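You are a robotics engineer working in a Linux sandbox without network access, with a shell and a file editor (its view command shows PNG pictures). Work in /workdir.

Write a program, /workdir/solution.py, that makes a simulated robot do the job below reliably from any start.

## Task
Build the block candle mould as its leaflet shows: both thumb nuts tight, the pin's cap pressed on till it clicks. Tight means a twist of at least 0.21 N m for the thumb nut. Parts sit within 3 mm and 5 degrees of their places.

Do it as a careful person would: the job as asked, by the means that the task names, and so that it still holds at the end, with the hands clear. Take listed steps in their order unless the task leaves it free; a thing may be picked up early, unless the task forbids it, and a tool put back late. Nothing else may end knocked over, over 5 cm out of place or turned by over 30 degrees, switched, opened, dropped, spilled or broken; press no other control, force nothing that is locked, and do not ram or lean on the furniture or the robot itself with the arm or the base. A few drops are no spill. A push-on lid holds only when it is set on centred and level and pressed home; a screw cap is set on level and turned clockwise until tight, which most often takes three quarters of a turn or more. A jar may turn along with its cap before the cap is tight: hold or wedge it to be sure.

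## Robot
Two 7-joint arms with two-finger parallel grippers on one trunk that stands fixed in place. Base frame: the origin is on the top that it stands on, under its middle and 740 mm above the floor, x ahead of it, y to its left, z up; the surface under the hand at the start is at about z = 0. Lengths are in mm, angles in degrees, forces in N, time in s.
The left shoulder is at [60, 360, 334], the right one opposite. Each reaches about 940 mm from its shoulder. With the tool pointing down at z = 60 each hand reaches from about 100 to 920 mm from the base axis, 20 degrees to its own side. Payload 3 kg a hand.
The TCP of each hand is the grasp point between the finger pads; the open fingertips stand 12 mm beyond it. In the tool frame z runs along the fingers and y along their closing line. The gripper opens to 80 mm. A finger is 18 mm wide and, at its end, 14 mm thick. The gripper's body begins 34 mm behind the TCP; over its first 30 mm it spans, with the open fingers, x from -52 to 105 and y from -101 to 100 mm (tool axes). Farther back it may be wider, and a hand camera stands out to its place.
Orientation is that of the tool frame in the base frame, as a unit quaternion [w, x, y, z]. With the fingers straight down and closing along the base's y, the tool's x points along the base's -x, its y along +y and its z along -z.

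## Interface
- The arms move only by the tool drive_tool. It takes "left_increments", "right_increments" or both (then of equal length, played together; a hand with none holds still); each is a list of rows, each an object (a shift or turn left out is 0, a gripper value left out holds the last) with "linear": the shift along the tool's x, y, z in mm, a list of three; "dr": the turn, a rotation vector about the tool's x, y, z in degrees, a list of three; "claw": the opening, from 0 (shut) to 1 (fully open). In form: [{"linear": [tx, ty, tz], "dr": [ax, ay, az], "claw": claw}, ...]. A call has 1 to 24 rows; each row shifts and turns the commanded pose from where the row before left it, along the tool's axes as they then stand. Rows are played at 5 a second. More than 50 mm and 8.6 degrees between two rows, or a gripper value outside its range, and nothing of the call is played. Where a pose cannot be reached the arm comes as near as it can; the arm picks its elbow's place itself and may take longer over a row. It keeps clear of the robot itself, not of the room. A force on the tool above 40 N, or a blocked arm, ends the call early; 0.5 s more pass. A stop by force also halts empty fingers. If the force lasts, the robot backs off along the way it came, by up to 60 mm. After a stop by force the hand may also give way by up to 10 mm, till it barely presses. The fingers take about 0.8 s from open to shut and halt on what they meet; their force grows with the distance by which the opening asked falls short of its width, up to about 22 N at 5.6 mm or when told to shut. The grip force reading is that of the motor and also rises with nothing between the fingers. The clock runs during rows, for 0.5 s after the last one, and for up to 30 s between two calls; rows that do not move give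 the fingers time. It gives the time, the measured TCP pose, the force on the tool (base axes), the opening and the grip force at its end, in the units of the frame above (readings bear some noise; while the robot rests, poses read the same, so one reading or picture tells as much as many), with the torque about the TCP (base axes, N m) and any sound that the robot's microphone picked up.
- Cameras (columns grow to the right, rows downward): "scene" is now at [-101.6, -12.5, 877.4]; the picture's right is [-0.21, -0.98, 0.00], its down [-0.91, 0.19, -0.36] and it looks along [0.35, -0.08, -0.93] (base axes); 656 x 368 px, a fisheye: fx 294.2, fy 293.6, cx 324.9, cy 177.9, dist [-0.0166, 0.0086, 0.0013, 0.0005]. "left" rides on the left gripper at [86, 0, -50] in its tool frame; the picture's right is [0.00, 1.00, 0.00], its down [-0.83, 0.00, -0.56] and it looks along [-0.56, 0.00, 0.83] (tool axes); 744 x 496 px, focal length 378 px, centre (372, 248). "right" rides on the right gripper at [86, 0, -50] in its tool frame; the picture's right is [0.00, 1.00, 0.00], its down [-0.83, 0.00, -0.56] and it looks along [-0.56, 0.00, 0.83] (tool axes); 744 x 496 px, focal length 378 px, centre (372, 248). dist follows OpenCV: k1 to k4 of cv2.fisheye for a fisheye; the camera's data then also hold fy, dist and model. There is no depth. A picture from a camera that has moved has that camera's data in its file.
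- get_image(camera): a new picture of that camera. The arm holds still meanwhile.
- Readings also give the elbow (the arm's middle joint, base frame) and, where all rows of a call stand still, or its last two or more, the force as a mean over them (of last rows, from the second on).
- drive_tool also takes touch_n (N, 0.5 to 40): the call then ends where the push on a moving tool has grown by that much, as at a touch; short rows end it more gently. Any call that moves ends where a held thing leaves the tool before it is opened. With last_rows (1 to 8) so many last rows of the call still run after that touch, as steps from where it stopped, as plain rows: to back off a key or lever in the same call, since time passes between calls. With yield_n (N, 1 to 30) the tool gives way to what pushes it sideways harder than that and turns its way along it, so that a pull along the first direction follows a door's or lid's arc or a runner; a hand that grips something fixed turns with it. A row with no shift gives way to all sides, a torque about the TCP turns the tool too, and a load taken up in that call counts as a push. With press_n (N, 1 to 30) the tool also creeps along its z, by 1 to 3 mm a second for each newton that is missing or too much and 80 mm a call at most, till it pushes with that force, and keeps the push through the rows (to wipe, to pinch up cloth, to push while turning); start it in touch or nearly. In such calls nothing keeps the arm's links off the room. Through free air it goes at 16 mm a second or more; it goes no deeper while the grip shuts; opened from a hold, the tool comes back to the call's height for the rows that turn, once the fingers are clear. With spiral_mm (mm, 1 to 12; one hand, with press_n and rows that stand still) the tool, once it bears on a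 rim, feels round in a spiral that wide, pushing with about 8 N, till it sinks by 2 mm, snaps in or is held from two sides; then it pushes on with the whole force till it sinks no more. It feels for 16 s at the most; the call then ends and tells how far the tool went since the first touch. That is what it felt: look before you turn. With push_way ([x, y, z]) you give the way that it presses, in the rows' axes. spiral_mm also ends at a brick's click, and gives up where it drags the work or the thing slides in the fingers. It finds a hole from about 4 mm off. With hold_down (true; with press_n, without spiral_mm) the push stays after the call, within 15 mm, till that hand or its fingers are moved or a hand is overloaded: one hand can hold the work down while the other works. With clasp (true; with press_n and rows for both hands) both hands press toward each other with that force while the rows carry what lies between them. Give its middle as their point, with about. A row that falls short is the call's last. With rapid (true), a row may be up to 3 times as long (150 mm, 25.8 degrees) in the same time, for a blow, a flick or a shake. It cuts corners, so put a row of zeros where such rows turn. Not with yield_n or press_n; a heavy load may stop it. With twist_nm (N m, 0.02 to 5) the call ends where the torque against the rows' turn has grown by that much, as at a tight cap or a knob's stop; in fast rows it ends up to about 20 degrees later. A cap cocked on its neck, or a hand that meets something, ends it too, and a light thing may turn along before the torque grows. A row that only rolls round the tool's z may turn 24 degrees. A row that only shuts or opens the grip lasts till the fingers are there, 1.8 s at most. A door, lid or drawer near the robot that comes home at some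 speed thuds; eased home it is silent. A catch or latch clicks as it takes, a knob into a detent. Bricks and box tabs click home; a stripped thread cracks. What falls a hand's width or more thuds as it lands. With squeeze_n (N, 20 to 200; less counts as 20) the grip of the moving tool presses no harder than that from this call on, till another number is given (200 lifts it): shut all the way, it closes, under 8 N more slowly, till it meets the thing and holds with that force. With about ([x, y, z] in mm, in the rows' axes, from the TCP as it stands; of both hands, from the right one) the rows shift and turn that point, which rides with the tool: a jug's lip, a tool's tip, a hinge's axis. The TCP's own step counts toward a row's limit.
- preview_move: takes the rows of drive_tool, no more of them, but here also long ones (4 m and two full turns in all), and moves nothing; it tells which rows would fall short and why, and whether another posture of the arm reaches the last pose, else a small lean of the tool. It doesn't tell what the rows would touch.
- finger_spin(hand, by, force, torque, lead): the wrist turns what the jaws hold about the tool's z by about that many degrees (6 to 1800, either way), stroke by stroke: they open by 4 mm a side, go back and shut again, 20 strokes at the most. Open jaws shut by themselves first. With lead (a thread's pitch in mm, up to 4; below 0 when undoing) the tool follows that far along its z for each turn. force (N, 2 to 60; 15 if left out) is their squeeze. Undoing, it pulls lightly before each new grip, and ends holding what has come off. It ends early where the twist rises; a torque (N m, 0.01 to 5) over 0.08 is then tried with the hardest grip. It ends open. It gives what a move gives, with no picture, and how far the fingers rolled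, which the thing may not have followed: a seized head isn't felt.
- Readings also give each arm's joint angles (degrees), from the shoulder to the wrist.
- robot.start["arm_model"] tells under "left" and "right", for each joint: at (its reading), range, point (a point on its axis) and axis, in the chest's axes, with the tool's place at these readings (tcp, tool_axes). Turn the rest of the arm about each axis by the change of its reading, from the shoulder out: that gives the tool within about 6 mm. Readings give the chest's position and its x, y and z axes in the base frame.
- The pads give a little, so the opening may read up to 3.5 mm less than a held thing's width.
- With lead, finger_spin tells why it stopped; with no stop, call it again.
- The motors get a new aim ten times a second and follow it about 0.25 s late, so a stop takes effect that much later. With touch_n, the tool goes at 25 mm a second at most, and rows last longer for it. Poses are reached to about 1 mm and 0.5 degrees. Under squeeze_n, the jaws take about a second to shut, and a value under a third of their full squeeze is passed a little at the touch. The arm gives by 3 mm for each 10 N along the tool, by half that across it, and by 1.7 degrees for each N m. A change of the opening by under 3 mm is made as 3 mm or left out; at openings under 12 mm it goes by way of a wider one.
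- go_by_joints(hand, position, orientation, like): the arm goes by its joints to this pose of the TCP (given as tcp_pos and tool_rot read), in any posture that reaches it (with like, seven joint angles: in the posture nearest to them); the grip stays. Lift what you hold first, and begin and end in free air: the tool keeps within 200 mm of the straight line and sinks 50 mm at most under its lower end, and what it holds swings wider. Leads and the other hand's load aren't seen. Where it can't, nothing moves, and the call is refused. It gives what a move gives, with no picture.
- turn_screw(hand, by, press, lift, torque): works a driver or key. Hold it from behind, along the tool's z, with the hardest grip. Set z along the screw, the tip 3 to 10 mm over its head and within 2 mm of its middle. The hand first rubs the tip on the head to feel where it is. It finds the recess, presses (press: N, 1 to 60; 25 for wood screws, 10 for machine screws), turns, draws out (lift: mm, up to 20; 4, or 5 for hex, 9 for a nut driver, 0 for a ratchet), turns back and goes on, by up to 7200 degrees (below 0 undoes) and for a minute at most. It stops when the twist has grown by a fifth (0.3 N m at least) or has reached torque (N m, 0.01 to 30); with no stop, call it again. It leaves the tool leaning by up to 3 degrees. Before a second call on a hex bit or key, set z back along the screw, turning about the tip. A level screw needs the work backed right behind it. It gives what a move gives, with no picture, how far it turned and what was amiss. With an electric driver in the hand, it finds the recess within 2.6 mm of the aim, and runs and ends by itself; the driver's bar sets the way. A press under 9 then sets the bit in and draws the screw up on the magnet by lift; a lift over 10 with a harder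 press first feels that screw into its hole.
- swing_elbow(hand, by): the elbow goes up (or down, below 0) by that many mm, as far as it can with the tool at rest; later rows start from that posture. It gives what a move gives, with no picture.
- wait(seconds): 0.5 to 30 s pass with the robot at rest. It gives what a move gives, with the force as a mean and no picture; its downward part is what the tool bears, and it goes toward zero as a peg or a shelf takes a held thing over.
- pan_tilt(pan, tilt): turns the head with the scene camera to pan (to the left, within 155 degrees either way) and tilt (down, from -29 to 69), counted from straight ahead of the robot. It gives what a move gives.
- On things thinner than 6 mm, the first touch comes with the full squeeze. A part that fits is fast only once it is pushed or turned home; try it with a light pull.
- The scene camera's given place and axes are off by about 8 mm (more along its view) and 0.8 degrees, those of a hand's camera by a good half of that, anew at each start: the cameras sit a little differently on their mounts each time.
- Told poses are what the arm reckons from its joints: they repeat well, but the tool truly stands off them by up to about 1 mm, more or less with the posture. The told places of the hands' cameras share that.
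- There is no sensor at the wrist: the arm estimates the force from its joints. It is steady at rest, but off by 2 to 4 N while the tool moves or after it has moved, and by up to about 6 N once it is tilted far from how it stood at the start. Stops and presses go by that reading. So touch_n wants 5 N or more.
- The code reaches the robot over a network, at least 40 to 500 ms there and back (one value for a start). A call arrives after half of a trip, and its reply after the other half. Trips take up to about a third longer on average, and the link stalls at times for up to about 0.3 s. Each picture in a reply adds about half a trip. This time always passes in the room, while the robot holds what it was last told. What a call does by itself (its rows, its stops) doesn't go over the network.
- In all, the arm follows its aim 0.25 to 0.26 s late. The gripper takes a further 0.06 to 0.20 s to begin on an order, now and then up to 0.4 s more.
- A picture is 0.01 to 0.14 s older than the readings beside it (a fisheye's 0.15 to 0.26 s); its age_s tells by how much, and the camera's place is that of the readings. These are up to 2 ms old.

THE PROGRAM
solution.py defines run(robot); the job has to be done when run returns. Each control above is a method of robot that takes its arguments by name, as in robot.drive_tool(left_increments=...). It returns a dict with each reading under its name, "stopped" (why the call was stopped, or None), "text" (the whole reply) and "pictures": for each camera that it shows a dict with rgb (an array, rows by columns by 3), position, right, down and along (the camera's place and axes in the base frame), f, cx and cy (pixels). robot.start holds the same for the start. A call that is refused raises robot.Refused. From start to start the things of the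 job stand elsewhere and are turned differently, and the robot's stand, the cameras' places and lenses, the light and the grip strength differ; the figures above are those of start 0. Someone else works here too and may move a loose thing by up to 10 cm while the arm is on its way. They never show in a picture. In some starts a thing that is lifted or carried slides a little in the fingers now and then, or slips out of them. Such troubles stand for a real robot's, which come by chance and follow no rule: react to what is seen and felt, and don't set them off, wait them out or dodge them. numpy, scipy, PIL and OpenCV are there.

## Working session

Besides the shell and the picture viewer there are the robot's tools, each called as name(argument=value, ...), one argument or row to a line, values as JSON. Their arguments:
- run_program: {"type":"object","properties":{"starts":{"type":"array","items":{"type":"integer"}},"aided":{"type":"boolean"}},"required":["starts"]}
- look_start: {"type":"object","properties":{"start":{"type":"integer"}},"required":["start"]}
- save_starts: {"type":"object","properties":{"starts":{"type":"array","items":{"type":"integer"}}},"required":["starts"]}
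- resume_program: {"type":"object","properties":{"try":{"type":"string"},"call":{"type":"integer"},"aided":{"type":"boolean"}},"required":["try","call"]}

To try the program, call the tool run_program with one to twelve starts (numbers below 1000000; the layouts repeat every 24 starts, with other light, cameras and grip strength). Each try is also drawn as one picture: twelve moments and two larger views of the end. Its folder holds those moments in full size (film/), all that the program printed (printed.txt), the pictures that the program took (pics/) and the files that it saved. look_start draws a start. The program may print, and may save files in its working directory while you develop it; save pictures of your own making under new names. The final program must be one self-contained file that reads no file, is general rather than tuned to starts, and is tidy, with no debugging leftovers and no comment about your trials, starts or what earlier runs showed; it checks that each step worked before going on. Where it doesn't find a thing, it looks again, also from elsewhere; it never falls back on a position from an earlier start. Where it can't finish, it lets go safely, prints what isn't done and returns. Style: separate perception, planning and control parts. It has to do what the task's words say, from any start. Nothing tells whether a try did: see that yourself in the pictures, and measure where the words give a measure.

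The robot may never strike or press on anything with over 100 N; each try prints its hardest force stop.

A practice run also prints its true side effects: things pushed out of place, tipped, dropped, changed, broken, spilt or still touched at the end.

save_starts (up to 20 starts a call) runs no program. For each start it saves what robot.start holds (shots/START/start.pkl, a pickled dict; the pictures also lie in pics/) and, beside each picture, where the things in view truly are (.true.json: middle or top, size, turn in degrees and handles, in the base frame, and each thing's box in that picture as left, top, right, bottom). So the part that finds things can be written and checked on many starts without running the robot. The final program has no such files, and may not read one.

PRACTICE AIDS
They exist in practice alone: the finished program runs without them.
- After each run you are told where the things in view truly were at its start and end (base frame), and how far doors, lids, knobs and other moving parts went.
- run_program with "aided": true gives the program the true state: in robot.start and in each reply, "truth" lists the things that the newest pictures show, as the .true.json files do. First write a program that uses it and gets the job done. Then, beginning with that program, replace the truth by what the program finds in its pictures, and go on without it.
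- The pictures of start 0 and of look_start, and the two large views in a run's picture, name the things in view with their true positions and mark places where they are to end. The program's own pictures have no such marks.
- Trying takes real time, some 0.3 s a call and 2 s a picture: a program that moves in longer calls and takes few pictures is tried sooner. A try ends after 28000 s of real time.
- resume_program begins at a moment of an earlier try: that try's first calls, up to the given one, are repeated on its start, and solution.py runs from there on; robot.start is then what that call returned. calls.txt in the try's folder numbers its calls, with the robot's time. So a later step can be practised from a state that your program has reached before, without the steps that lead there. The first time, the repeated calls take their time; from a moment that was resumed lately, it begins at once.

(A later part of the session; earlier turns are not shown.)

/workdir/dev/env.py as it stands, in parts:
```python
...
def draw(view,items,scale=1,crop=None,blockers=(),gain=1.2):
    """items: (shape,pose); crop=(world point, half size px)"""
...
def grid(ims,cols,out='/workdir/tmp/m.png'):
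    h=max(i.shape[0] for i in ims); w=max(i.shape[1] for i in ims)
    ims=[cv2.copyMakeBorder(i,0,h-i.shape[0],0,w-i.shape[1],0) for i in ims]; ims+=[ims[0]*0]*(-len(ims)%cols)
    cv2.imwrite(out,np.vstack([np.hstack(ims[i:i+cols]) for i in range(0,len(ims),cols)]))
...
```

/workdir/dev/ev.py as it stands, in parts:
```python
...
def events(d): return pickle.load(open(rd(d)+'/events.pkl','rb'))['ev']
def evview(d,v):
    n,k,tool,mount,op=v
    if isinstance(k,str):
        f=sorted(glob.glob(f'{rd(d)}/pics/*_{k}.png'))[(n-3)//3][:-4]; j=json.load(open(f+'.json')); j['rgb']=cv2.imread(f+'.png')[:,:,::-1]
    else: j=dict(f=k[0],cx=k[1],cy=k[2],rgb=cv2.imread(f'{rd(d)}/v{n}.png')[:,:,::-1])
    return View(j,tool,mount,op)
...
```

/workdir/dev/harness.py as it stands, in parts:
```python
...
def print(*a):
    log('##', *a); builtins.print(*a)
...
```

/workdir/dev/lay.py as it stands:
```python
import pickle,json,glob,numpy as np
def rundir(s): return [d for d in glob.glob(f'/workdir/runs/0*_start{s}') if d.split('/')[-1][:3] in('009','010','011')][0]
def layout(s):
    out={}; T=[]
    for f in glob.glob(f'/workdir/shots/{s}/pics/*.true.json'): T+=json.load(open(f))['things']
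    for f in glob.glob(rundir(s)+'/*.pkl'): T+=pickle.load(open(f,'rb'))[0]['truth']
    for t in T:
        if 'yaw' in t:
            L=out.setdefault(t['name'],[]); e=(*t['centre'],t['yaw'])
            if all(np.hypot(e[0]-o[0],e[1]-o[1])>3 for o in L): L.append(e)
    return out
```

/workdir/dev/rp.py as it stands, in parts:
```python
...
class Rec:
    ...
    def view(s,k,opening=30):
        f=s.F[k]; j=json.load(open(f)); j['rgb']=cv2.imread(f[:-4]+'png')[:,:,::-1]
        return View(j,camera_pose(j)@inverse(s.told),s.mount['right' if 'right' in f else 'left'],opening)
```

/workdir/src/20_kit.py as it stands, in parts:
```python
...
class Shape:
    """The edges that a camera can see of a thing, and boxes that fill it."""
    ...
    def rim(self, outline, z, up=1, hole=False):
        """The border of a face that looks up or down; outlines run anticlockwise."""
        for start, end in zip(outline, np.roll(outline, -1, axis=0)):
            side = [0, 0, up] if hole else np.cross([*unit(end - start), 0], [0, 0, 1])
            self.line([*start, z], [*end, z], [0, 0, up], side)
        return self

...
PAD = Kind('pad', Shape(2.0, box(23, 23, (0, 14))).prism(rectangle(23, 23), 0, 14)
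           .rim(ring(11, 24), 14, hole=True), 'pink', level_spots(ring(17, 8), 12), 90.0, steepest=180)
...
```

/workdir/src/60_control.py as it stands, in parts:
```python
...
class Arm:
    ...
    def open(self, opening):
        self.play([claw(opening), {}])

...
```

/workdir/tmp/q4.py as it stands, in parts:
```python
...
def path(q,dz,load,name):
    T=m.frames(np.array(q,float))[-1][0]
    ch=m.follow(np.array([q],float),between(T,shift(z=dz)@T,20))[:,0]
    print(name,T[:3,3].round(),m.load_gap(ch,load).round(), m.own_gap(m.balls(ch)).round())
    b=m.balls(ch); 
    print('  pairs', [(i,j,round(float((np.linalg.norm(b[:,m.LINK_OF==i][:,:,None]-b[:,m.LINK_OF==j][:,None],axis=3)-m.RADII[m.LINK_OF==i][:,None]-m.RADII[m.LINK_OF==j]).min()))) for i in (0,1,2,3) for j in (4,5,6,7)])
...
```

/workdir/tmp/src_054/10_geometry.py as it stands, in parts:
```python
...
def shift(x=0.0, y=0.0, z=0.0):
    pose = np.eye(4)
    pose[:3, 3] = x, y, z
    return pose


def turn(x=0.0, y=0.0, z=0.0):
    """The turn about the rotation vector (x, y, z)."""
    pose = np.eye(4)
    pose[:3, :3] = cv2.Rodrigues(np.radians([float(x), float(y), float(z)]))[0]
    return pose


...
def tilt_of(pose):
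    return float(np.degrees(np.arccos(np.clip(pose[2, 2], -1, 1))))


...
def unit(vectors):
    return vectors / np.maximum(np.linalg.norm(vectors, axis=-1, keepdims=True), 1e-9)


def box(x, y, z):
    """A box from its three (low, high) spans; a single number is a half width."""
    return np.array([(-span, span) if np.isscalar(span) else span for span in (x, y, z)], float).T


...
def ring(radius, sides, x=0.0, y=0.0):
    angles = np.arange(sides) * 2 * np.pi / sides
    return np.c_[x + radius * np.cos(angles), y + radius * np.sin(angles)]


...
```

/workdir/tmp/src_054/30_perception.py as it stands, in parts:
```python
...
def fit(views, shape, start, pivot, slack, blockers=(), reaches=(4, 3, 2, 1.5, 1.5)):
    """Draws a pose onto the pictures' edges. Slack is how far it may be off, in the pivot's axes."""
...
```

```bash
cd /workdir; cat src/50_planner.py
```

```text
class Clutter:
    """Points on the skins of the things that an arm has to keep clear of."""

    def __init__(self, things, *others):
        self.points = np.concatenate([[(0, 0, -999)], *others,
                                      *(carry(thing.pose, thing.kind.shape.skin) for thing in things)])
        self.tree = cKDTree(self.points[::3])

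    def distance(self, points):
        return np.minimum(self.tree.query(points, distance_upper_bound=150)[0], 150)

    def near(self, pose, reach):
        """The points within a level reach of a pose."""
        return self.points[np.linalg.norm(self.points[:, :2] - pose[:2, 3], axis=1) < reach]


class Scene:
    """What the program knows of the things on the table. A part in a hand is not among them."""

    def __init__(self):
        self.things, self.table = [], None
        self.rests = []  # the seats on which the frame and the bar were laid out
        self.strangers = np.zeros((0, 3))  # points on things that are no part of the job

    def all_of(self, kind):
        return [thing for thing in self.things if thing.kind is kind]

    @property
    def placed(self):
        """The things whose places are known."""
        return [thing for thing in self.things if not thing.astray and not (thing.on and thing.on.astray)]

    def blockers(self, *without):
        return [(thing.pose, thing.kind.shape.solids) for thing in self.placed if thing not in without]

    def clutter(self, without=None, filled=()):
        """The clutter without one thing, as it will be once some more seats are filled."""
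        coming = [Thing(seat.kind, seat.pose) for seat in filled]
        things = [thing for thing in self.things if thing is not without]
        return Clutter(things + coming, self.strangers, ArmModel.PEDESTALS)

    def ground(self, thing):
        """Lays a fallen thing flat and on its ground, where the pictures show it a hair off that."""
        shape, flat = thing.kind.shape, flattened(thing.pose, thing.middle)
        is_flat = thing.kind.period and np.abs(carry(flat - thing.pose, shape.corners)).max() < 4
        pose, supports = (flat, self.blockers(thing, *self.all_of(LEAFLET))) if is_flat else (thing.pose, ())
        rise = Ground(thing.middle, supports).resting(shape, pose, np.zeros((1, 3)))[0, 2]
        if (-3 if is_flat else -1.5) < rise < 4:
            thing.put(shift(z=rise) @ pose)

    def vacant(self, kind, seats=None):
        """Those of some seats, or else of the rack's slots, that are for a kind and have none like it in them."""
        seats = rack_slots(*self.all_of(RACK)) if seats is None else seats
        return [seat for seat in seats if seat.kind is kind and not self.is_taken(kind, seat.pose)]

    def is_taken(self, kind, pose):
        """Whether a known thing of a kind's shape is about where one at some pose would be."""
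        middle = Thing(kind, pose).middle
        return any(np.linalg.norm((thing.middle - middle) * [1, 1, 0.6]) < 14
                   for thing in self.placed if thing.kind.shape is kind.shape)


@dataclass(eq=False)
class Route:
    """A way between a gate high over the table and a pose for work, from which it rises straight up."""
    side: str
    gate: np.ndarray
    above: np.ndarray
    lifted: np.ndarray
    work: np.ndarray
    stroke: list  # the poses that the hand has to go through from the pose for work
    posture: np.ndarray  # at the gate
    cost: float


@dataclass(eq=False)
class Move:
    """How one arm takes a part to a seat."""
    thing: Thing
    hold: Hold
    fetch: Route
    seat: Seat
    twin: np.ndarray
    drop: float
    bring: Route
    cost: float


GATE_HEIGHT = 330.0
ROOM = box((-400, 680), (-1000, 540), (-400, 1400))  # the arms stay within this
PARKED = {'left': np.array([0, -54, 0, 132, 0, 102, 0.0]), 'right': np.array([-18, -42, -28, 126, -20, 95, -12.0])}
ARM_COSTS = {'right': 0.0, 'left': 2.0}
STROKE = 60.0  # how far a nut is turned in one grip
STROKES = THREAD / LEAD * 360 / STROKE  # how many of these take it down to the bar
# How a route may bow on its way up: a climb with a step and a tilt toward a heading, which is 0 away from the
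# shoulder, and then the height of its gate.
BOWS = [(40, *bow, GATE_HEIGHT) for bow in ((0, 0, 0), (45, 0, 0), (0, 15, 0), (90, 0, 0), (-45, 0, 0),
                                            (40, 15, 70), (40, 15, -70), (-90, 0, 0), (0, -15, 0))]
BOWS += [(130, 100, 0, 0, GATE_HEIGHT), (170, 116, -36, -11, 190), (125, 160, -35, 0, 190)]
WIDE_BOWS = [(climb, step, tilt, heading, height) for height, heading, (climb, step), tilt in itertools.product(
    (GATE_HEIGHT, 190), sorted(range(-150, 181, 30), key=abs), ((25, 70), (130, 60), (40, 130), (110, 130)), (0, -25))]


def gap_to_solids(points, pose, solids):
    """The least distance from some points to each of some boxes at a pose, up to 10 mm."""
    local = pose[:3, :3].T @ points.T - (pose[:3, 3] @ pose[:3, :3])[:, None]
    low, high = solids[:, 0].min(axis=0) - 10, solids[:, 1].max(axis=0) + 10
    near = ((local > low[:, None]) & (local < high[:, None])).all(axis=0)
    return box_distance(local.T[near], solids).min(axis=0, initial=10) if near.any() else np.full(len(solids), 10.0)


def hand_is_clear(points, poses, opening):
    solids, berths = hand_solids(opening), ArmModel.BERTHS
    points = np.r_[points, berths[np.abs(berths[:, 1] - poses[0][1, 3]) < 300]]
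    needed = np.where(np.arange(len(solids)) < 6, 0.8, 4.0)
    for pose in poses:
        lowest = pose[2, 3] + (solids * pose[2, :3]).min(axis=1).sum(axis=1)
        if (lowest < needed).any() or (
                gap_to_solids(points[points[:, 2] > lowest.min() - 5], pose, solids) < needed).any():
            return False
    return True


def opening_for(hold, taking):
    return min(80.0, max(hold.width + (16 if taking else 8), 13))


def holds_as_it_lies(thing, clutter):
    """More holds for a part that has fallen: from above, with the fingertips as low as its ground allows."""
    kind, near = thing.kind, clutter.near(thing.pose, 400)
    found = [Hold(shift(z=kind.height) @ turn(x=180) @ hold.pose, hold.width, hold.cost, True)
             for hold in kind.holds if hold.rough and tilt_of(thing.pose) > 170]
    seeds = [hold for hold in kind.holds if hold.pose[2, 2] < -0.999]
    for flip, seed, share, pitch in itertools.product(kind.flips, seeds, (0.55, 0.75, 1), (0, 20, -12, -24, 35, 46)):
        height = share * kind.height if share < 1 else min(seed.pose[2, 3], kind.height - 3)
        pose = thing.pose @ flip @ shift(z=height - seed.pose[2, 3]) @ seed.pose
        across = pose[:3, 1].copy()
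        down = unit(across[2] * across - UP)
        pose[:3, :3] = np.c_[np.cross(across, down), across, down]
        for sink in (15, 8, 4, 2.5, 1.2, 0.4) if abs(across[2]) < 0.72 else ():
            work = pose @ shift(z=min(sink - tip_depth(pitch), 0)) @ turn(y=pitch)
            if hand_is_clear(near, [work], opening_for(seed, True)):
                cost = seed.cost + 6 * abs(across[2]) + 2 * share - 1
                found += [Hold(inverse(thing.pose) @ work, seed.width, cost + 5 * rough, rough)
                          for rough in (False, True)]
                break
    return found


def holds_for(thing, clutter):
    return thing.kind.holds + (holds_as_it_lies(thing, clutter) if thing.fallen else [])


def presses_on(thing):
    """Ways to set the shut fingertips on a part as it lies, on its middle or toward its corners."""
    skin, found, spots = carry(thing.pose, thing.kind.shape.skin), [], [thing.middle]
    for spot in thing.middle + 0.6 * (carry(thing.pose, thing.kind.shape.corners) - thing.middle):
        if all(np.linalg.norm((spot - other)[:2]) > 20 for other in spots):
            spots.append(spot)
    for rank, spot in enumerate(spots):
        top = shift(*spot[:2], skin[np.linalg.norm((skin - spot)[:, :2], axis=1) < 17, 2].max(initial=0))
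        found += [Hold(inverse(thing.pose) @ top @ hold.pose, 0, hold.cost + 2 * bool(rank))
                  for hold in DRAGS if hand_is_clear(skin, [top @ hold.pose], 0)]
    return found


def on_table(kind, pose):
    """A part's pose, moved till the part rests on the table with its middle over the origin."""
    return shift(*-carry(pose, [0, 0, kind.height / 2])[:2], -carry(pose, kind.shape.skin)[:, 2].min()) @ pose


def tipped(kind, hold, tilt):
    """How a hand can set a part on the table so near to a tilt that it falls that way: one pose, or none."""
    leeway, drop = (14, 0.5) if tilt else (32, 5)
    poses = [FINGERS_DOWN @ turn(y=pitch) @ inverse(hold.pose) for pitch in range(-40, 71, 2)]
    for pose in sorted(poses, key=lambda pose: abs(tilt_of(pose) - tilt)):
        if abs(tilt_of(pose) - tilt) > leeway:
            break
        for low in (shift(z=height) @ on_table(kind, pose) for height in (0, drop)):
            if hand_is_clear(np.zeros((0, 3)), [low @ hold.pose], opening_for(hold, False)):
                return [low]
    return []


def stroke_poses(axis, start, angle=STROKE):
    """The poses of a tool that turns a nut clockwise about an upright axis."""
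    pivot = shift(*axis[:3, 3])
    return [pivot @ turn(z=-turned) @ inverse(pivot) @ start
            for turned in np.linspace(0, angle, int(abs(angle) / 7.6) + 2)]


def along(step):
    """The motion of a tool that goes through a step, as a function of its first pose."""
    return lambda start: between(start, shift(*step) @ start, 10)


class Planner:
    """Chooses the arm, the hold and the arm's postures for each move of a part."""

    def __init__(self, scene, models):
        self.scene, self.models = scene, models
        self.refused = []  # the routes that the robot said it can't follow
        self.other_arm = {side: models[other].balls(PARKED[other]) for side, other in itertools.permutations(models)}

    def gaps(self, side, postures, clutter):
        """For each posture, the arm's gaps to its own body, to the other arm and to the room's things."""
        model = self.models[side]
        balls = model.balls(postures)
        room, links = -box_distance(balls, [ROOM])[..., 0], (model.LINK_OF >= 3) & (model.LINK_OF <= 6)
        clear = np.minimum(balls[:, links, 2] - 12, clutter.distance(balls[:, links]) - 7)
        room[:, links] = np.minimum(room[:, links], clear)
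        return np.c_[model.own_gap(balls), model.gap_to_arm(balls, self.other_arm[side]),
                     (room - model.RADII)[:, model.LINK_OF >= 3].min(axis=1)]

    def load_gaps(self, side, postures, load):
        """For each posture, the gap between a held part's points and the robot."""
        return self.models[side].load_gap(postures, load, self.other_arm[side])

    def strain(self, side, postures, clutter):
        """How awkward each posture is; infinite where the arm is at a limit or too near anything."""
        model, strain = self.models[side], np.full(len(postures), np.inf)
        usable = np.nan_to_num(model.slack(postures).min(axis=1)) >= 1.5
        if usable.any():
            postures = postures[usable]
            agility = np.linalg.svd(model.jacobians(postures)[1], compute_uv=False)[:, -1]
            gaps = self.gaps(side, postures, clutter) - [0, 3, 0]
            margins = np.c_[model.slack(postures) / 15, (agility - 15) / 50, (gaps + 2) / [42, 45, 27]]
            costs = 4 * (np.clip(1 - margins, 0, 1) ** 2).sum(axis=1) + np.clip(6 - gaps, 0, 8).sum(axis=1) / 2
            costs += np.abs(postures[:, [2, 4]]).sum(axis=1) / 300
            strain[usable] = np.where(margins.min(axis=1) > 0, costs, np.inf)
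        return strain

    def stances(self, side, pose, clutter):
        """The usable postures for a pose, easiest first, and their strains."""
        postures = self.models[side].postures(pose)
        strain = self.strain(side, postures, clutter)
        order = np.argsort(strain)[:np.isfinite(strain).sum()]
        return postures[order], strain[order]

    def trace(self, side, starts, poses, clutter, load=None):
        """Follows poses from several postures. Gives the last postures and the cost of each way."""
        model = self.models[side]
        chain = model.follow(starts, poses)
        worst = self.strain(side, chain.reshape(-1, 7), clutter).reshape(-1, len(starts)).max(axis=0)
        costs = np.maximum(0.3 * worst, worst - 3) + 2.5 * (np.nan_to_num(model.slack(chain)).min(axis=(0, 2)) < 8)
        usable = np.isfinite(costs)
        if load is not None and usable.any():
            gaps = self.load_gaps(side, chain[::-2, usable].reshape(-1, 7), load).reshape(-1, usable.sum())
            costs[usable] += np.maximum(10 - gaps.min(axis=0), 0) / 2
        return chain[-1], costs

    def sweep_is_clear(self, side, start, end, clutter, load):
        """Whether the arm and its load stay in free air while the joints turn evenly."""
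        model = self.models[side]
        postures = np.linspace(start, end, int(np.abs(end - start).max() / 4) + 2)
        hand, tools = model.LINK_OF == 7, model.frames(postures)[-1]
        gaps = [*self.gaps(side, postures, clutter).T,
                (clutter.distance(model.balls(postures)[:, hand]) - model.RADII[hand]).min(axis=1),
                tools[:, 2, 3] - GATE_HEIGHT + 60]
        if load is not None:
            gaps += [clutter.distance([carry(tool, load) for tool in tools]).min(axis=1),
                     self.load_gaps(side, postures, load)]
        return all(gap.min() >= min(12, gap[0], gap[-1]) - 1 for gap in gaps)

    def way(self, side, start, end, load=None):
        """Postures that lead from one posture in free air to another. The load is a held part's points."""
        clutter = self.scene.clutter()
        if self.sweep_is_clear(side, start, end, clutter, load):
            return [end]
        chance = np.random.default_rng(0)
        for spread in (20, 35, 55):
            vias = start + chance.uniform(0.2, 0.8, (1500, 1)) * (end - start) + chance.normal(0, spread, (1500, 7))
            tools = self.models[side].frames(vias)[-1]
            vias = vias[(tools[:, 2, 3] > GATE_HEIGHT) & (tools[:, 2, 2] < -0.4)]
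            vias = vias[self.strain(side, vias, clutter) < 5]
            vias = sorted(vias, key=lambda via: np.linalg.norm(via - start) + np.linalg.norm(via - end))[:30]
            firsts = [via for via in vias if self.sweep_is_clear(side, start, via, clutter, load)]
            lasts = [via for via in vias if self.sweep_is_clear(side, via, end, clutter, load)]
            for first, last in sorted(itertools.product(firsts, lasts), key=lambda pair: pair[0] is not pair[1]):
                if self.sweep_is_clear(side, first, last, clutter, load):
                    return [first, end] if first is last else [first, last, end]
        return None

    def route(self, side, kind, hold, work, rise, opening, clutter, limit=np.inf, stroke=()):
        """The easiest route by which a hand gets to a part and away again, with it or without, or None."""
        model, near = self.models[side], clutter.near(work, 300)
        if not hand_is_clear(near, [work, *stroke], opening):
            return None
        starts, strain = self.stances(side, work, clutter)
        lifted = between(work, shift(z=rise) @ work, 12)
        if not len(starts) or strain[0] > limit or not hand_is_clear(near, lifted, opening):
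            return None
        some = np.unique((np.linspace(0, 1, 26) ** 1.5 * (len(starts) - 1)).astype(int))
        strain = strain[some] + (2 * self.trace(side, starts[some], stroke, clutter)[1] if stroke else 0)
        starts = model.follow(starts[some], lifted[::-2][::-1])[-1]
        usable = np.isfinite(strain + self.strain(side, starts, clutter))
        starts, strain, best = starts[usable], strain[usable], None
        with_part = np.r_[near, carry(work @ inverse(hold.pose), kind.shape.skin)]
        outward = bearing(model.shoulder, work[:3, 3])
        load = None if kind is BASE else carry(inverse(hold.pose), kind.shape.sketch)

        def load_gap(pose):
            return gap_to_solids(near, pose @ inverse(hold.pose), kind.shape.solids).min()

        least_gap = min(3, load_gap(lifted[-1]) - 1)
        for climb, step, tilt, heading, height in BOWS + WIDE_BOWS * hold.rough if usable.any() else ():
            pivot = upright(*lifted[-1][:3, 3], outward + heading)
            above = pivot @ shift(step, 0, climb) @ turn(y=tilt) @ inverse(pivot) @ lifted[-1]
            gate = shift(z=max(height - above[2, 3], 1)) @ above
            way = between(lifted[-1], above, 15) + between(above, gate, 30)
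            if hand_is_clear(with_part, way, opening) and all(load_gap(pose) > least_gap for pose in way):
                ends, costs = self.trace(side, starts, way, clutter, load)
                costs += strain + abs(step) / 150 + abs(tilt) / 25 + 2 * (height < GATE_HEIGHT)
                costs += self.doubt(side, work, ends)
                if costs.min() < (np.inf if best is None else best.cost):
                    best = Route(side, gate, above, lifted[-1], work, stroke, ends[costs.argmin()], costs.min())
                if costs.min() < strain.min() + 1:
                    break
        return best

    def doubt(self, side, work, postures):
        """What it costs more to try a route like some that were refused."""
        costs = np.zeros(len(postures))
        for route in self.refused:
            if route.side == side and apart(route.work, work) < 20 and tilt_of(inverse(route.work) @ work) < 10:
                same = (np.abs(postures - route.posture).max(axis=1) < 20) & is_near(route.work, work, 3, 3)
                costs += np.where(same, np.inf, 1.2)
        return costs

    def direct(self, thing, seats, grip=None, filled=(), routes=None):
        """The easiest move of a part to one of the seats in one hold, or None.

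        With a grip, the part is in that hand already. The move is made once some more seats are filled.
        Routes that were planned before in the same scene can be handed in.
        """
        clutter, kind, best = self.scene.clutter(thing, filled), thing.kind, None
        routes = {} if routes is None else routes

        def route(side, hold, work, rise, opening, limit, sweep=None):
            key = side, rise, opening, *work.round(2).ravel()
            if key not in routes:
                stroke = () if sweep is None else along(sweep)(work)
                routes[key] = self.route(side, kind, hold, work, rise, opening, clutter, limit, stroke)
            return routes[key]

        options = [(grip.side, grip.hold)] if grip else itertools.product(ARM_COSTS, holds_for(thing, clutter))
        for side, hold in sorted(options, key=lambda option: ARM_COSTS[option[0]] + option[1].cost):
            spent = ARM_COSTS[side] + hold.cost
            limit = np.inf if best is None else best.cost - spent - 0.8
            if limit < 0:
                break
            ends, fetch = list(self.ends(seats, hold, clutter)), None
            if ends and not grip:
                rise = 6 if hold.rough else 36 if thing.on and kind is BAR else 25
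                fetch = route(side, hold, thing.pose @ hold.pose, rise, opening_for(hold, True), 2 * limit)
                if fetch is None:
                    continue
                spent += 0.5 * fetch.cost
            for seat, twin, drop, work in ends:
                bring = route(side, hold, work, seat.depth - drop + 16, opening_for(hold, False), limit, seat.sweep)
                cost = np.inf if bring is None else spent + bring.cost + drop / 25
                cost += 0 if seat.tilt is None else abs(tilt_of(twin) - seat.tilt) / 5
                if cost < (np.inf if best is None else best.cost):
                    best = Move(thing, hold, fetch, seat, twin, drop, bring, cost)
        return best

    @staticmethod
    def ends(seats, hold, clutter):
        """The ways in which the hand has room to set a part on a seat: with the least drop for each twin."""
        twins = None
        for seat in seats:
            near = clutter.near(seat.pose, 300)
            if twins is None:
                twins = seat.kind.twins if seat.tilt is None else tipped(seat.kind, hold, seat.tilt)
            for twin in () if hold.rough and seat.on else twins:
                for drop in seat.drops:
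                    work = shift(z=drop) @ seat.pose @ twin @ hold.pose
                    if hand_is_clear(near, [work], opening_for(hold, False)):
                        yield seat, twin, drop, work
                        break

    def free_spots(self, thing, filled=()):
        """Where a part can be set down: in the rack or on its rest, or on bare table where the arms have most room."""
        slots = self.scene.vacant(thing.kind) + self.scene.vacant(thing.kind, self.scene.rests)
        return slots + (self.bare_spots(thing, filled) if thing.fallen or not slots else [])

    def bare_spots(self, thing, filled=()):
        """Seats on the table, where a long part that has fallen lies, and any other part stands."""
        kind, clutter, lies = thing.kind, self.scene.clutter(thing, filled), thing.fallen and thing.kind in RACKED
        rest = on_table(kind, turn(x=lies * (94 if kind is PIN else 90)))
        radius = np.linalg.norm(carry(rest, kind.shape.corners)[:, :2], axis=1).max()
        spots = lattice(20, 180, 500, 0) + [320, -200, 0]
        spots = spots[(self.scene.table.room(spots) > radius + 8) & (clutter.distance(spots) > radius + 15)]
        yaws = np.arange(0, 360 / len(kind.flips) if lies else kind.period or 1, 45)
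        return [Seat(kind, upright(*spot, yaw) @ rest, 0) for spot in self.roomiest(spots, clutter) for yaw in yaws]

    def roomiest(self, spots, clutter):
        """Those few of some spots on the table, well apart, where the arms have most room, best first."""
        reach, chosen = np.linalg.norm(spots[:, :2] - self.models['right'].shoulder[:2], axis=1), []
        merit = (clutter.distance(spots + [0, 0, 90]) + np.minimum(clutter.distance(spots), 70)
                 - np.maximum(np.abs(reach - 440) - 130, 0))
        for spot in spots[np.argsort(-merit)]:
            if len(chosen) < 8 and all(np.linalg.norm(spot - other) > 60 for other in chosen):
                chosen.append(spot)
        return chosen

    def relay(self, thing, seats, grip=None, filled=()):
        """A move that sets a part down where a direct move can take it to one of the seats, or None."""
        best, found, routes = None, dict(vars(thing)), {}
        for spot in self.free_spots(thing, filled):
            thing.put(spot.pose)
            second = self.direct(thing, seats, None, filled)
            vars(thing).update(found)
            first = second and self.direct(thing, [spot], grip, (), routes)
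            if first:
                first.cost += second.cost + 3
                if best is None or first.cost < best.cost:
                    best = first
                if second.cost < 6:
                    break
        return best

    def tip_over(self, thing, grip=None):
        """A move that turns a fallen part from its head onto its side, or from there upright, or None."""
        spots = {tuple(spot.pose[:3, 3]) for spot in self.bare_spots(thing)}
        seats = [Seat(thing.kind, upright(*spot, yaw), 0, tilt=90 * (tilt_of(thing.pose) > 120))
                 for spot in spots for yaw in range(0, 360, 45)]
        return self.direct(thing, seats, grip)

    def can_take(self, thing, clutter):
        return any(self.route(side, thing.kind, hold, thing.pose @ hold.pose, 6, opening_for(hold, True), clutter)
                   for side, hold in itertools.product(ARM_COSTS, holds_for(thing, clutter)))

    def move(self, things, seats, grip=None):
        """The next move toward having one of some parts on one of some seats, or None."""
        for thing in things:
            if thing.fallen:
                self.scene.ground(thing)
        things = [thing for thing in things if grip or thing.on or self.can_take(thing, self.scene.clutter(thing))]
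        moves = [self.direct(thing, seats, grip) for thing in things]
        if not any(move and move.cost < 12 for move in moves):
            moves += [self.tip_over(thing, grip) if thing.overturned else self.relay(thing, seats, grip)
                      for thing in things]
        return min(filter(None, moves), key=lambda move: move.cost, default=None)

    def access(self, part, place, choices, motion=lambda work: ()):
        """The easiest of some holds for work on a part that stays on its ground and the route to it, or None.

        The motion gives the poses that the hand has to go through from its pose for work.
        """
        clutter, best, least = self.scene.clutter(part), None, np.inf
        for side, hold in itertools.product(ARM_COSTS, choices):
            spent, work = ARM_COSTS[side] + hold.cost, place @ hold.pose
            if not hold.rough and spent < least:
                route = self.route(side, part.kind, hold, work, 30, opening_for(hold, False), clutter,
                                   least - spent, motion(work))
                if route and spent + route.cost < least:
                    best, least = (hold, route), spent + route.cost
        return best

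    def steps_out(self, thing, clutter):
        """For each direction, the level steps through which a part can slide to bare table."""
        kind, start = thing.kind, thing.middle * [1, 1, 0]
        near, skin = clutter.near(thing.pose, 400), carry(thing.pose, kind.shape.skin)
        least_gap = min(gap_to_solids(near, thing.pose, kind.shape.solids).min(), 6) - 1.5
        for way in np.c_[ring(1, 24), np.zeros(24)]:
            ahead, steps = start + way * (((skin - start) @ way).max() + 10), []
            for step in np.outer(np.arange(10, 181, 10), way):
                if gap_to_solids(near, shift(*step) @ thing.pose, kind.shape.solids).min() < least_gap:
                    break
                if step @ way >= 30 and self.scene.table.room(ahead + step) > 0:
                    steps.append(step)
            yield np.reshape(steps, (-1, 3))

    def drag(self, thing):
        """A level step that takes a part out into the open and the access for sliding it so, or None."""
        clutter, start = self.scene.clutter(thing), thing.middle * [1, 1, 0]
        spots = self.roomiest(start + np.concatenate(list(self.steps_out(thing, clutter))), clutter)
        choices = sorted(presses_on(thing), key=lambda hold: hold.cost)
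        for sure, step in itertools.product((True, False), [spot - start for spot in spots]):
            if self.can_take(thing.moved(step), clutter) is sure:
                access = self.access(thing, thing.pose, choices, along(step))
                if access:
                    return step, access
        return None

    def rake(self, thing, bar):
        """A move that brings the bar's end behind a part, to push it out into the open from there, or None."""
        clutter, start, seats = self.scene.clutter(thing), thing.middle * [1, 1, 0], []
        skin = carry(thing.pose, thing.kind.shape.skin) - start
        for steps, end, tilt in itertools.product(self.steps_out(thing, clutter), (-1, 1), (0, 25)):
            for step in steps[np.linalg.norm(steps, axis=1) < 125][::-1]:
                tip = upright(*start[:2], 3, bearing((0, 0), step) - 90) @ shift(-10 * end, min(skin @ unit(step)) - 14)
                pose = tip @ turn(y=-tilt * end) @ shift(90 * end)
                if all(gap_to_solids(clutter.near(swept, 120), swept, BAR.shape.solids).min() > 3
                       for swept in [pose, *along(step)(pose)]):
                    seats.append(Seat(BAR, pose, 0, sweep=step))
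                    break
        seats = [seat for seat in seats if self.scene.table.room(start + 1.2 * seat.sweep) > 15]
        return self.direct(bar, [seat for seat in seats if self.can_take(thing.moved(seat.sweep), clutter)])

    def elbow_room(self, base, enough=280):
        """Places a little farther out for a base that is not far enough from the shoulders, best first."""
        columns = np.array([ArmModel.MAST[0, :2], *(model.shoulder[:2] for model in self.models.values())])
        clutter, skin, found = self.scene.clutter(base), carry(base.pose, BASE.shape.skin), []

        def distances(step):
            return np.linalg.norm(base.pose[:2, 3] + step[:2] - columns, axis=1)

        now = distances(np.zeros(2))[1:].min()
        for step in lattice(7, 42, 42, 0) if now < enough else ():
            gap = clutter.distance(skin[::3] + np.outer(np.linspace(0.25, 1, 4), step)[:, None]).min(axis=1)
            gain = min(distances(step)[1:].min(), enough + 50) - now
            if gain > 15 and gap[-1] > 12 and gap.min() > 8 and np.linalg.norm(step) < 45:
                merit = gain + min(distances(step)[0], 280) + min(gap[-1], 40) / 3 - np.linalg.norm(step) / 4
                found.append((merit, step))
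        return [base.pose[:3, 3] * [1, 1, 0] + step for _, step in sorted(found, key=lambda pair: -pair[0])][:24:3]
```

```bash
cd /workdir; cat dev/env.py; cat dev/harness.py | head -120; ls -d runs/0[4-6]* | wc -l; ls runs/0[4-6]*/events.pkl | wc -l
```

```text
import glob,pickle,time,json,sys
for f in sorted(glob.glob('/workdir/src/*.py')): exec(compile(open(f).read(),f,'exec'))
exec(open('/workdir/dev/lay.py').read())
np.set_printoptions(linewidth=200,suppress=True,precision=2)
def cam_of(p):
    T=np.eye(4); T[:3,:3]=Rotation.from_matrix(np.c_[p['right'],p['down'],p['along']]).as_matrix(); T[:3,3]=p['position']; return T
NOM=shift(86,0,-50); NOM[:3,:3]=np.array([[0,1,0],[-.829,0,-.559],[-.559,0,.829]]).T
def mkview(r,corr=np.zeros(6),opening=80):
    p=list(r['pictures'].values())[0]; return View(p,cam_of(p)@inverse(NOM),NOM@nudge(corr),opening)
def draw(view,items,scale=1,crop=None,blockers=(),gain=1.2):
    """items: (shape,pose); crop=(world point, half size px)"""
    if crop is None: M=np.array([[scale,0,(scale-1)/2],[0,scale,(scale-1)/2]],float); size=(int(744*scale),int(496*scale))
    else:
        c=view.pixels(np.array(crop[0],float)); h=crop[1]; M=np.array([[scale,0,-(c[0]-h)*scale],[0,scale,-(c[1]-h)*scale]]); size=(int(2*h*scale),)*2
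    im=cv2.warpAffine(np.clip(view.rgb[:,:,::-1]*gain,0,255).astype(np.uint8),M,size,flags=cv2.INTER_CUBIC)
    for (sh,pose),col in zip(items,itertools.cycle([(0,0,255),(0,255,0),(255,0,0),(0,255,255),(255,0,255)])):
        P,_=view.outline(sh,pose,blockers)
        for p in view.pixels(carry(pose,P))@M[:,:2].T+M[:,2]: cv2.circle(im,(int(p[0]*16),int(p[1]*16)),12,col,-1,cv2.LINE_AA,4)
    return np.ascontiguousarray(im[::-1,::-1])
def grid(ims,cols,out='/workdir/tmp/m.png'):
    h=max(i.shape[0] for i in ims); w=max(i.shape[1] for i in ims)
    ims=[cv2.copyMakeBorder(i,0,h-i.shape[0],0,w-i.shape[1],0) for i in ims]; ims+=[ims[0]*0]*(-len(ims)%cols)
    cv2.imwrite(out,np.vstack([np.hstack(ims[i:i+cols]) for i in range(0,len(ims),cols)]))
def log(*a): pass


# ---- dev harness ----
import pickle, base64, time, traceback, builtins, zlib
np.set_printoptions(linewidth=200, suppress=True, precision=2)
_LOG = open('log.txt', 'w'); _EV = []; _N = [RESUME_CALL]
KINDS = {k.name: k for k in (BASE, RACK, REST, LEAFLET, PAD, PIN, POST, FLUTED_WALL, SMOOTH_WALL, FRAME, BAR, NUT, CAP)}
def log(*a):
    builtins.print(*a, file=_LOG, flush=True)
def print(*a):
    log('##', *a); builtins.print(*a)
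_call = Link.call
class DevStop(Exception): pass
_T0 = time.time(); DEV_LIMIT = 7000
def _logged(self, name, **kw):
    if time.time() - _T0 > DEV_LIMIT: raise DevStop('dev time limit')
    try:
        r = _call(self, name, **kw)
    except Trouble as t:
        log('REFUSED', name, kw, t); raise
    _N[0] += 1
    side = kw.get('hand') or kw.get('camera') or ('left' if 'left_increments' in kw else 'right')
    if 'clock' in r:
        rows = kw.get(side + '_increments', [])
        opts = {k: v for k, v in kw.items() if 'increments' not in k and k not in ('position', 'orientation', 'like', 'hand')}
        T = tool_pose(r, side); tilt = as_step(T @ FINGERS_DOWN)
        log(_N[0], f"{r['clock']:.0f}s", name[:5], side[0], len(rows), opts or '', 'p', np.array(r[side + '_tcp_pos']), 'z', T[:2, 2].round(3), 'F', np.array(r[side + '_wrist_force']), 'M', np.array(r[side + '_ft_torque']),
            'w', r[side + '_gripper_width'], np.round(r[side + '_joint angles']).astype(int) if len(rows) > 6 or name[0] == 'g' else '', r['stopped'] or '', ' | '.join(l for l in r['text'].split('\n') if not l.startswith(('left_', 'right_', 'clock', 'chest', 'head', 'truth', 'stops so far', 'stopped', 'left joints', 'right joints')))[:400])
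    elif name == 'get_image':
        log(_N[0], 'image', side)
    else:
        log(_N[0], name, r['text'][:200])
    _TRUTH.extend((_N[0], t) for t in r.get('truth', []))
    return r
_TRUTH = []
Link.call = _logged
_init = View.__init__
def _numbered(v, *a):
    _init(v, *a); v.number = _N[0]
    cv2.imwrite(f'v{v.number}.png', v.rgb[:, :, ::-1].astype(np.uint8))
View.__init__ = _numbered
_track = track
def track(views, shape, pose, slack, blockers, pivot=None):
    seen = _track(views, shape, pose, slack, blockers, pivot)
    name = next((k.name for k in KINDS.values() if k.shape is shape), '?')
    log('   track', len(_EV), name, [v.number for v in views], 'd', as_step(inverse(pose) @ seen.pose).round(2), 'z', round(seen.pose[2, 3], 1), 'sup', round(seen.support, 2), seen.points)
    _EV.append(dict(name=name, views=[(v.number, (v.focal, *(v.centre + 0.5)), v.tool, v.mount, v.opening) for v in views], prior=pose, slack=slack, pivot=pivot, pose=seen.pose, support=seen.support, blockers=list(blockers), fronts=[v.in_front for v in views]))
    return seen
def checkpoint(b, tag):
    things = b.scene.things
    if b.grip or b.pilot.route or b.upset: return
    if isinstance(tag, Seat):
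        if not tag.part: return
        tag = ('t' if tag.fast else '') + str(b.seats.index(tag))
    st = dict(things=[(t.kind.name, t.place, None if t.on is None else things.index(t.on)) for t in things],
              arms={s: (a.mount, a.calibrated, a.zeros) for s, a in b.arms.items()}, working=b.pilot.working.side, start=b._start, call=_N[0],
              room=b.scene.table._room.astype(np.uint8), strangers=b.scene.strangers.astype(np.int16),
              seats=[(things.index(s.part) if s.part else None, s.fast) for s in b.seats])
    pickle.dump(st, open(f'cp_{tag}.pkl', 'wb')); log('=== checkpoint', tag, 'call', _N[0])
def run(robot):
    st = pickle.loads(zlib.decompress(base64.b64decode(RESUME))) if RESUME else None
    start = st['start'] if st else {k: v for k, v in robot.start.items()}
    b = Builder(robot, start)
    b._start = {k: v for k, v in start.items() if k not in ('pictures', 'truth')}
    b._start['pictures'] = {c: {k: v for k, v in p.items() if k != 'rgb'} for c, p in start['pictures'].items()}
    t0 = time.process_time()
    try:
        if st:
            if 'clock' not in robot.start: b.link.call('wait', seconds=0.5)
            b.scene.things = [Thing(KINDS[n], p) for n, p, _ in st['things']]
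            for t, (_, _, on) in zip(b.scene.things, st['things']): t.on = None if on is None else b.scene.things[on]
            for s, (m, c, *z) in st['arms'].items(): b.arms[s].mount, b.arms[s].calibrated, b.arms[s].zeros = m, c, (z[0] if z else np.zeros(7))
            b.pilot.working = b.arms[st['working']]
            b.scene.table = Table.__new__(Table); b.scene.table._room = st['room'].astype(float)
            b.scene.strangers = st.get('strangers', b.scene.strangers).astype(float)
            base = b.scene.all_of(BASE)[0]; b.seats = leaflet_steps(base)
            for seat, (k, tight) in zip(b.seats, st.get('seats', [])): seat.part, seat.fast = None if k is None else b.scene.things[k], tight
            if 'seats' not in st:
                for seat in b.seats: seat.part = next((t for t in b.scene.all_of(seat.kind) if t.on is base and apart(t.pose, seat.pose) < 8), None)
            for seat in b.seats:
                if seat.part and seat.kind is PIN: seat.part.put(seat.pose, base)
        try:
            dev_main(b, st)
        except (Impasse, Trouble) as reason:
            print(f'Giving up: {reason}.')
        b.wind_up()
    except Exception:
        log(traceback.format_exc()); print(traceback.format_exc()[-400:])
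    finally:
        pickle.dump(dict(ev=_EV, truth=_TRUTH), open('events.pkl', 'wb')); log('cpu', round(time.process_time() - t0), 'wall', round(time.time() - _T0), 'clock', round(b.link.readings['clock']))
111
74
```

```bash
cd /workdir; cat > dev/t_pocket.py <<'E'
exec(open('/workdir/dev/ev.py').read().split("if __name__")[0])
import os
POCKET = Shape(2.0, box(23, 23, (0, 14))).rim(ring(11, 24), 14, hole=True)
out=[]
for d in sorted(glob.glob('/workdir/runs/0[4-6]*')):
    if not os.path.exists(d+'/events.pkl'): continue
    try: E=events(d)
    except Exception as e: continue
    done=set()
    for i,e in enumerate(E):
        if e['name']!='pad' or e['support']<0.6 or e['pivot'] is not None: continue
        v=e['views'][-1]
        if v[0] in done or not os.path.exists(f'{d}/v{v[0]}.png') or len(done)>9: continue
        done.add(v[0]); view=evview(d,v); view.in_front=e['fronts'][-1]
        for flip in (0,1):
            pose=e['pose']@(shift(z=14)@turn(x=180) if flip else shift())
            f=unit(view.eye-pose[:3,3])@pose[:3,2]
            if f>0.25:
                s=fit([view],POCKET,pose,pose,np.array([.6,.6,.3,.01,.01,.01]),e['blockers'],(3,2,1.5))
                out.append((d[-12:],i,v[0],flip,round(f,2),round(np.linalg.norm(view.eye-pose[:3,3])),s.points,round(s.support,2),round(tilt_of(e['pose']))))
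pickle.dump(out,open('/workdir/tmp/pocket.pkl','wb'))
a=np.array([o[3:] for o in out],float)
print(len(a))
ok=(a[:,3]>=16)&(a[:,0]==0)
print(np.histogram(a[ok,4],bins=np.arange(0,1.11,.1))[0])
for o in out:
    if o[6]>=16 and (o[3] or o[7]<0.4): print(o)
E
OMP_NUM_THREADS=1 timeout 500 python3 dev/t_pocket.py | head -100
```

```text
581
[  8   1   1   0   0   0   0   1   1  29 440]
('/041_start11', 45, 80, 1, np.float64(1.0), 432, 24, np.float64(0.0), 179)
('/041_start11', 46, 82, 1, np.float64(1.0), 184, 24, np.float64(0.0), 179)
('/041_start11', 47, 84, 1, np.float64(1.0), 144, 24, np.float64(0.04), 179)
('048_start223', 42, 90, 1, np.float64(1.0), 425, 24, np.float64(0.0), 179)
('048_start223', 43, 92, 1, np.float64(1.0), 179, 24, np.float64(0.08), 180)
('048_start223', 44, 94, 1, np.float64(1.0), 137, 24, np.float64(0.08), 180)
('048_start223', 65, 132, 0, np.float64(0.74), 140, 24, np.float64(0.04), 90)
('048_start223', 67, 134, 0, np.float64(0.9), 118, 24, np.float64(0.04), 90)
('048_start223', 72, 162, 0, np.float64(0.9), 400, 24, np.float64(0.0), 0)
('048_start223', 92, 169, 1, np.float64(0.65), 148, 24, np.float64(0.0), 179)
('048_start230', 347, 842, 0, np.float64(0.95), 352, 17, np.float64(0.18), 0)
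('053_start223', 423, 664, 0, np.float64(0.97), 366, 22, np.float64(0.27), 0)
('056_start111', 32, 115, 0, np.float64(1.0), 112, 24, np.float64(0.0), 0)
('060_start217', 59, 121, 0, np.float64(0.91), 387, 24, np.float64(0.0), 5)
('060_start217', 64, 127, 0, np.float64(0.99), 419, 24, np.float64(0.0), 5)
('060_start217', 67, 129, 0, np.float64(0.96), 195, 24, np.float64(0.04), 5)
('060_start217', 70, 131, 0, np.float64(0.97), 145, 24, np.float64(0.0), 5)
```

```bash
cd /workdir; grep -n "MOVE\|SEEK\|##\|track \(6[0-9]\|7[0-9]\|9[0-3]\) " runs/048_start223/log.txt | cut -c1-170 | head -60; grep -n -B8 -A12 "track 32 " runs/056_start111/log.txt | cut -c1-170; cat > /tmp/a.py <<'E'
exec(open('/workdir/dev/ev.py').read().split("if __name__")[0])
ims=[]
for d,i in (('048_start223',65),('048_start223',72),('048_start230',347),('053_start223',423),('056_start111',32),('056_start111',30)):
    e=events(d)[i]; v=evview(d,e['views'][-1])
    ims.append(draw(v,[(PAD.shape,e['pose'])],2,(e['pose'][:3,3],110),e['blockers']))
grid(ims,3)
E
OMP_NUM_THREADS=1 python3 /tmp/a.py
```

```text
61:MOVE pad right at [ -0.   -15.    19.42] lean 15 drop 0 cost 16.2 to [ 420. -180.    0.] None
94:## Trouble: the right hand was stopped: stopped in row 18 (right hand): the held thing left the tool; the commanded pose is now the measured one.
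95:## The pad is no longer in the fingers.
143:  SEEK pad [ 441.  -159.3   13.7  166.1   69.     0.8] 0.97 None [0.97, 0.97, 0.97, 0.97]
144:## The pad is found 44 mm from where it was thought to be, tilted by 179 degrees.
145:MOVE pad right at [-14.92  -0.    -3.11] lean 134 drop 0 cost 3.0 to [ 500. -420.    0.] None
169:MOVE pad right at [-13.95  -0.42  -3.84] lean 138 drop 0 cost 2.6 to [ 500. -420.    0.] None
210:   track 60 pad [116, 119, 122, 125] d [  0.54   1.96   2.84  -7.57 -12.9    6.86] z 25.2 sup 0.49 572
211:   track 61 pad [116, 119, 122, 125] d [ -2.28  -1.5    4.16 -11.84  -6.11  -6.13] z 25.7 sup 0.49 602
212:   track 62 pad [116, 119, 122, 125] d [ 0.02 -1.03  0.43 -5.9   3.92  5.87] z 28.0 sup 0.38 482
213:  SEEK pad [ 498.9 -417.7   22.7   84.5   34.8   35.8] 0.96 None [0.44, 0.93, 0.95, 0.96]
214:## The pad is found 5 mm from where it was thought to be, tilted by 89 degrees.
215:MOVE pad right at [-0.  15.   7.7] lean 65 drop 0 cost 4.1 to [ 360. -200.    0.] None
221:   track 63 pad [130] d [-0. -0.  0.  0. -0. -0.] z 23.2 sup 0.0 0
222:   track 64 pad [130] d [-0. -0.  0.  0. -0. -0.] z 23.2 sup 0.0 0
225:   track 65 pad [130, 132] d [-0.05 -1.21 -1.51  0.68 -0.12 -0.07] z 21.9 sup 0.83 146
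226:   track 66 pad [130, 132] d [-0.05 -1.46 -1.74  0.59 -0.12 -0.16] z 21.7 sup 0.8 146
229:   track 67 pad [130, 132, 134] d [-0.15 -0.49 -1.22  0.32 -0.26 -0.26] z 22.7 sup 0.62 292
230:   track 68 pad [130, 132, 134] d [-0.07 -0.51 -1.33  0.36 -0.67 -0.2 ] z 22.6 sup 0.62 292
238:   track 69 pad [140] d [-0.68  0.06 -0.19  0.02 -0.17 -0.14] z 315.7 sup 0.66 88
261:   track 70 base [153, 156, 159, 162] d [ 0.05 -0.22 -0.92  0.01  0.   -0.01] z -0.9 sup 0.84 2087
262:   track 71 base [153, 156, 159, 162] d [ 0.05 -0.21 -0.95  0.02  0.   -0.02] z -0.9 sup 0.84 2086
263:   track 72 pad [153, 156, 159, 162] d [ 4.26  1.34 -0.87  0.    0.01 -1.54] z -0.9 sup 0.79 578
264:   track 73 pad [153, 156, 159, 162] d [-0.56 -0.3  -8.5   3.05 -0.89 -0.38] z 7.6 sup 0.54 453
265:   track 74 pad [153, 156, 159, 162] d [-0.13  0.12 -1.13  0.18 -0.39  1.5 ] z 13.1 sup 0.95 482
266:   track 75 pad [153, 156, 159, 162] d [ 1.33  1.58 -1.13  0.22 -0.61  1.47] z 13.1 sup 0.95 482
267:   track 76 pad [153, 156, 159, 162] d [-0.16 -1.58  9.27 31.37  1.37 -3.52] z 13.2 sup 0.95 482
268:   track 77 pad [153, 156, 159, 162] d [ 1.14 -2.89  8.35 31.34  1.36 -3.53] z 13.3 sup 0.95 482
269:   track 78 pad [153, 156, 159, 162] d [-1.33 -2.78  8.36 30.58  0.44  1.62] z 13.4 sup 0.95 482
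270:   track 79 pad [153, 156, 159, 162] d [ -0.65  -0.64   9.29  10.72 -16.81  -5.6 ] z 13.3 sup 0.96 482
281:  SEEK pad [ 363.9 -202.1   13.3 -166.9  -66.7   -0.8] 0.95 None [0.94, 0.95, 0.95, 0.95]
282:## The pad is found 4 mm from where it was thought to be, tilted by 179 degrees.
283:MOVE pad right at [ 0.   14.99 -2.92] lean 156 drop 0 cost 1.2 to [ 500. -420.    0.] None
289:   track 90 pad [167] d [ 0. -0.  0. -0.  0.  0.] z 14.2 sup 0.0 0
290:   track 91 pad [167] d [ 0. -0.  0. -0.  0.  0.] z 14.2 sup 0.0 0
293:   track 92 pad [167, 169] d [-0.73 -1.39  1.36  0.36 -0.27 -0.3 ] z 12.9 sup 0.89 122
296:   track 93 pad [167, 169, 171] d [-0.64 -1.2   0.95  0.14 -0.65 -0.32] z 13.3 sup 0.79 241
345:  SEEK pad [ 499.  -427.    22.1   -0.6  126.3  127.2] 0.9 None [0.9, 0.9, 0.9, 0.9]
346:## The pad is found 1 mm from where it was thought to be, tilted by 90 degrees.
347:MOVE pad right at [ 0.  15.  10.5] lean 90 drop 0 cost 7.5 to [ 500. -420.    0.] None
393:  SEEK pad [ 499.1 -426.8   -0.7   -0.     0.   -91.3] 0.93 None [0.93]
394:## The pad is found 7 mm from where it was thought to be, tilted by 0 degrees.
395:MOVE pad right at [ 0.   0.  17.5] lean 0 drop 0 cost 7.9 to [140. -40.   0.] None
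435:MOVE pad right at [15.    0.   20.39] lean 30 drop 0 cost 3.4 to [ 259.91 -130.19   16.08] base
497:MOVE pin right at [  0.   0. 110.] lean 0 drop 0 cost 2.2 to [ 259.76 -130.06   25.29] base
569:MOVE post left at [ 0.  0. 89.] lean 0 drop 0 cost 2.3 to [ 243.68 -178.24    6.71] base
678:MOVE post right at [ 0.  0. 89.] lean 0 drop 0 cost 1.0 to [ 307.14 -146.61    6.7 ] base
704:## Trouble: the right hand was stopped: stopped in row 4 (right hand): the held thing left the tool; the commanded pose is now the measured one.
705:## The post is no longer in the fingers.
759:  SEEK post [ 318.9  122.5    4.5    0.2    0.2 -100.3] 0.69 rack [0.48, 0.64, 0.69, 0.69]
760:## The post is found 2 mm from where it was thought to be, tilted by 0 degrees.
770:MOVE post right at [ 0.  0. 89.] lean 0 drop 0 cost 1.0 to [ 307.71 -146.44    6.11] base
836:MOVE post right at [ 0.  0. 89.] lean 0 drop 0 cost 0.7 to [276.36 -82.1    6.58] base
908:MOVE post left at [ 0.  0. 89.] lean 0 drop 0 cost 2.4 to [ 211.87 -114.45    6.62] base
980:MOVE fluted wall right at [ 0.  0. 83.] lean 0 drop 17 cost 1.4 to [ 291.8  -114.58   19.98] base
1061:MOVE fluted wall right at [ 0.    0.   84.61] lean 12 drop 17 cost 3.1 to [ 228.36 -145.98   20.18] base
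1145:MOVE smooth wall right at [ 0.  0. 83.] lean 0 drop 17 cost 3.5 to [ 275.8  -162.18   20.75] base
1155:  MOVED smooth wall [ 1.34 -0.88 -5.25 -0.11 -0.81 -0.51]
1161:  MOVED smooth wall [-1.02 -0.89 -2.39 -0.27  0.69  0.82]
1229:MOVE smooth wall right at [ 0.  0. 83.] lean 0 drop 17 cost 2.5 to [243.79 -98.52  20.57] base
161-110 preview_move every row is in reach
162-111 image right
163-   track 30 pad [111] d [ 0.07 -0.01 -0.57  0.   -0.    0.07] z -0.6 sup 0.97 146
164-112 191s drive r 13  p [ 199.4 -503.6   47.3] z [-0.12  0.71] F [-1.   2.1  0.9] M [-0.11 -0.17  0.02] w 67.1 [ 36  77 -73 154  73 108 -37]  
165-113 image right
166-   track 31 pad [111, 113] d [-0.11  0.03 -0.57  0.01 -0.    0.11] z -0.6 sup 0.98 292
167-114 194s drive r 8  p [ 170.1 -439.8   21.9] z [-0.12  0.71] F [-0.5  1.2  0.9] M [ 0.16 -0.15 -0.05] w 67.1 [ 46  74 -65 164  82 105 -36]  
168-115 image right
169:   track 32 pad [111, 113, 115] d [-0.11  0.03 -0.57  0.01 -0.    0.11] z -0.6 sup 0.71 404
170-   track 33 pad [111, 113, 115] d [-0.12  0.05 -0.61  0.04 -0.01  0.12] z -0.6 sup 0.71 404
171-## Trouble: the pad is not seen where it should be.
172-116 197s drive r 8  p [ 199.7 -502.5   48.7] z [-0.12  0.71] F [-0.6  2.3  0.5] M [-0.14  0.   -0.11] w 67.1 [ 37  76 -73 154  72 108 -36]  
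173-117 199s drive r 9  p [ 199.4 -502.6  190.1] z [-0.12  0.71] F [-1.1  1.7  0.5] M [ 0.07 -0.07 -0.42] w 67.1 [  44   75 -100  156   50  120  -36]  
174-118 202s go_by r 0  p [ 429.5 -437.9  366.9] z [-0.71  0.55] F [-0.1  2.9  1.5] M [ 0.21 -0.09 -0.05] w 67.1 [ 32  16 -58 107  21 129 -31]  
175-119 204s go_by r 0  p [ 389.8 -430.8  510.1] z [-0.56  0.  ] F [ 1.5  0.2 -0.5] M [ 0.19  0.23 -0.08] w 67.1 [ -4 -16  -4 108  -6 122  -9]  
176-120 205s drive r 1  p [ 390.  -430.7  509.9] z [-0.56  0.  ] F [ 1.5  0.2 -0.4] M [ 0.18  0.22 -0.07] w 67.1   
177-121 image right
178-122 207s go_by r 0  p [389.9 -60.2 510. ] z [-0.56  0.  ] F [0.  1.2 0.4] M [ 0.28 -0.01  0.04] w 67.1 [ 12  -2  20  94  20 116  36]  
179-123 208s drive r 1  p [390.2 -60.7 509.9] z [-0.56  0.  ] F [0.  1.3 0.7] M [ 0.27 -0.02  0.05] w 67.1   
180-124 image right
181-   track 34 base [121, 124] d [-0.42  3.44 -1.5   0.01  0.03  0.63] z -1.0 sup 0.9 1076
```

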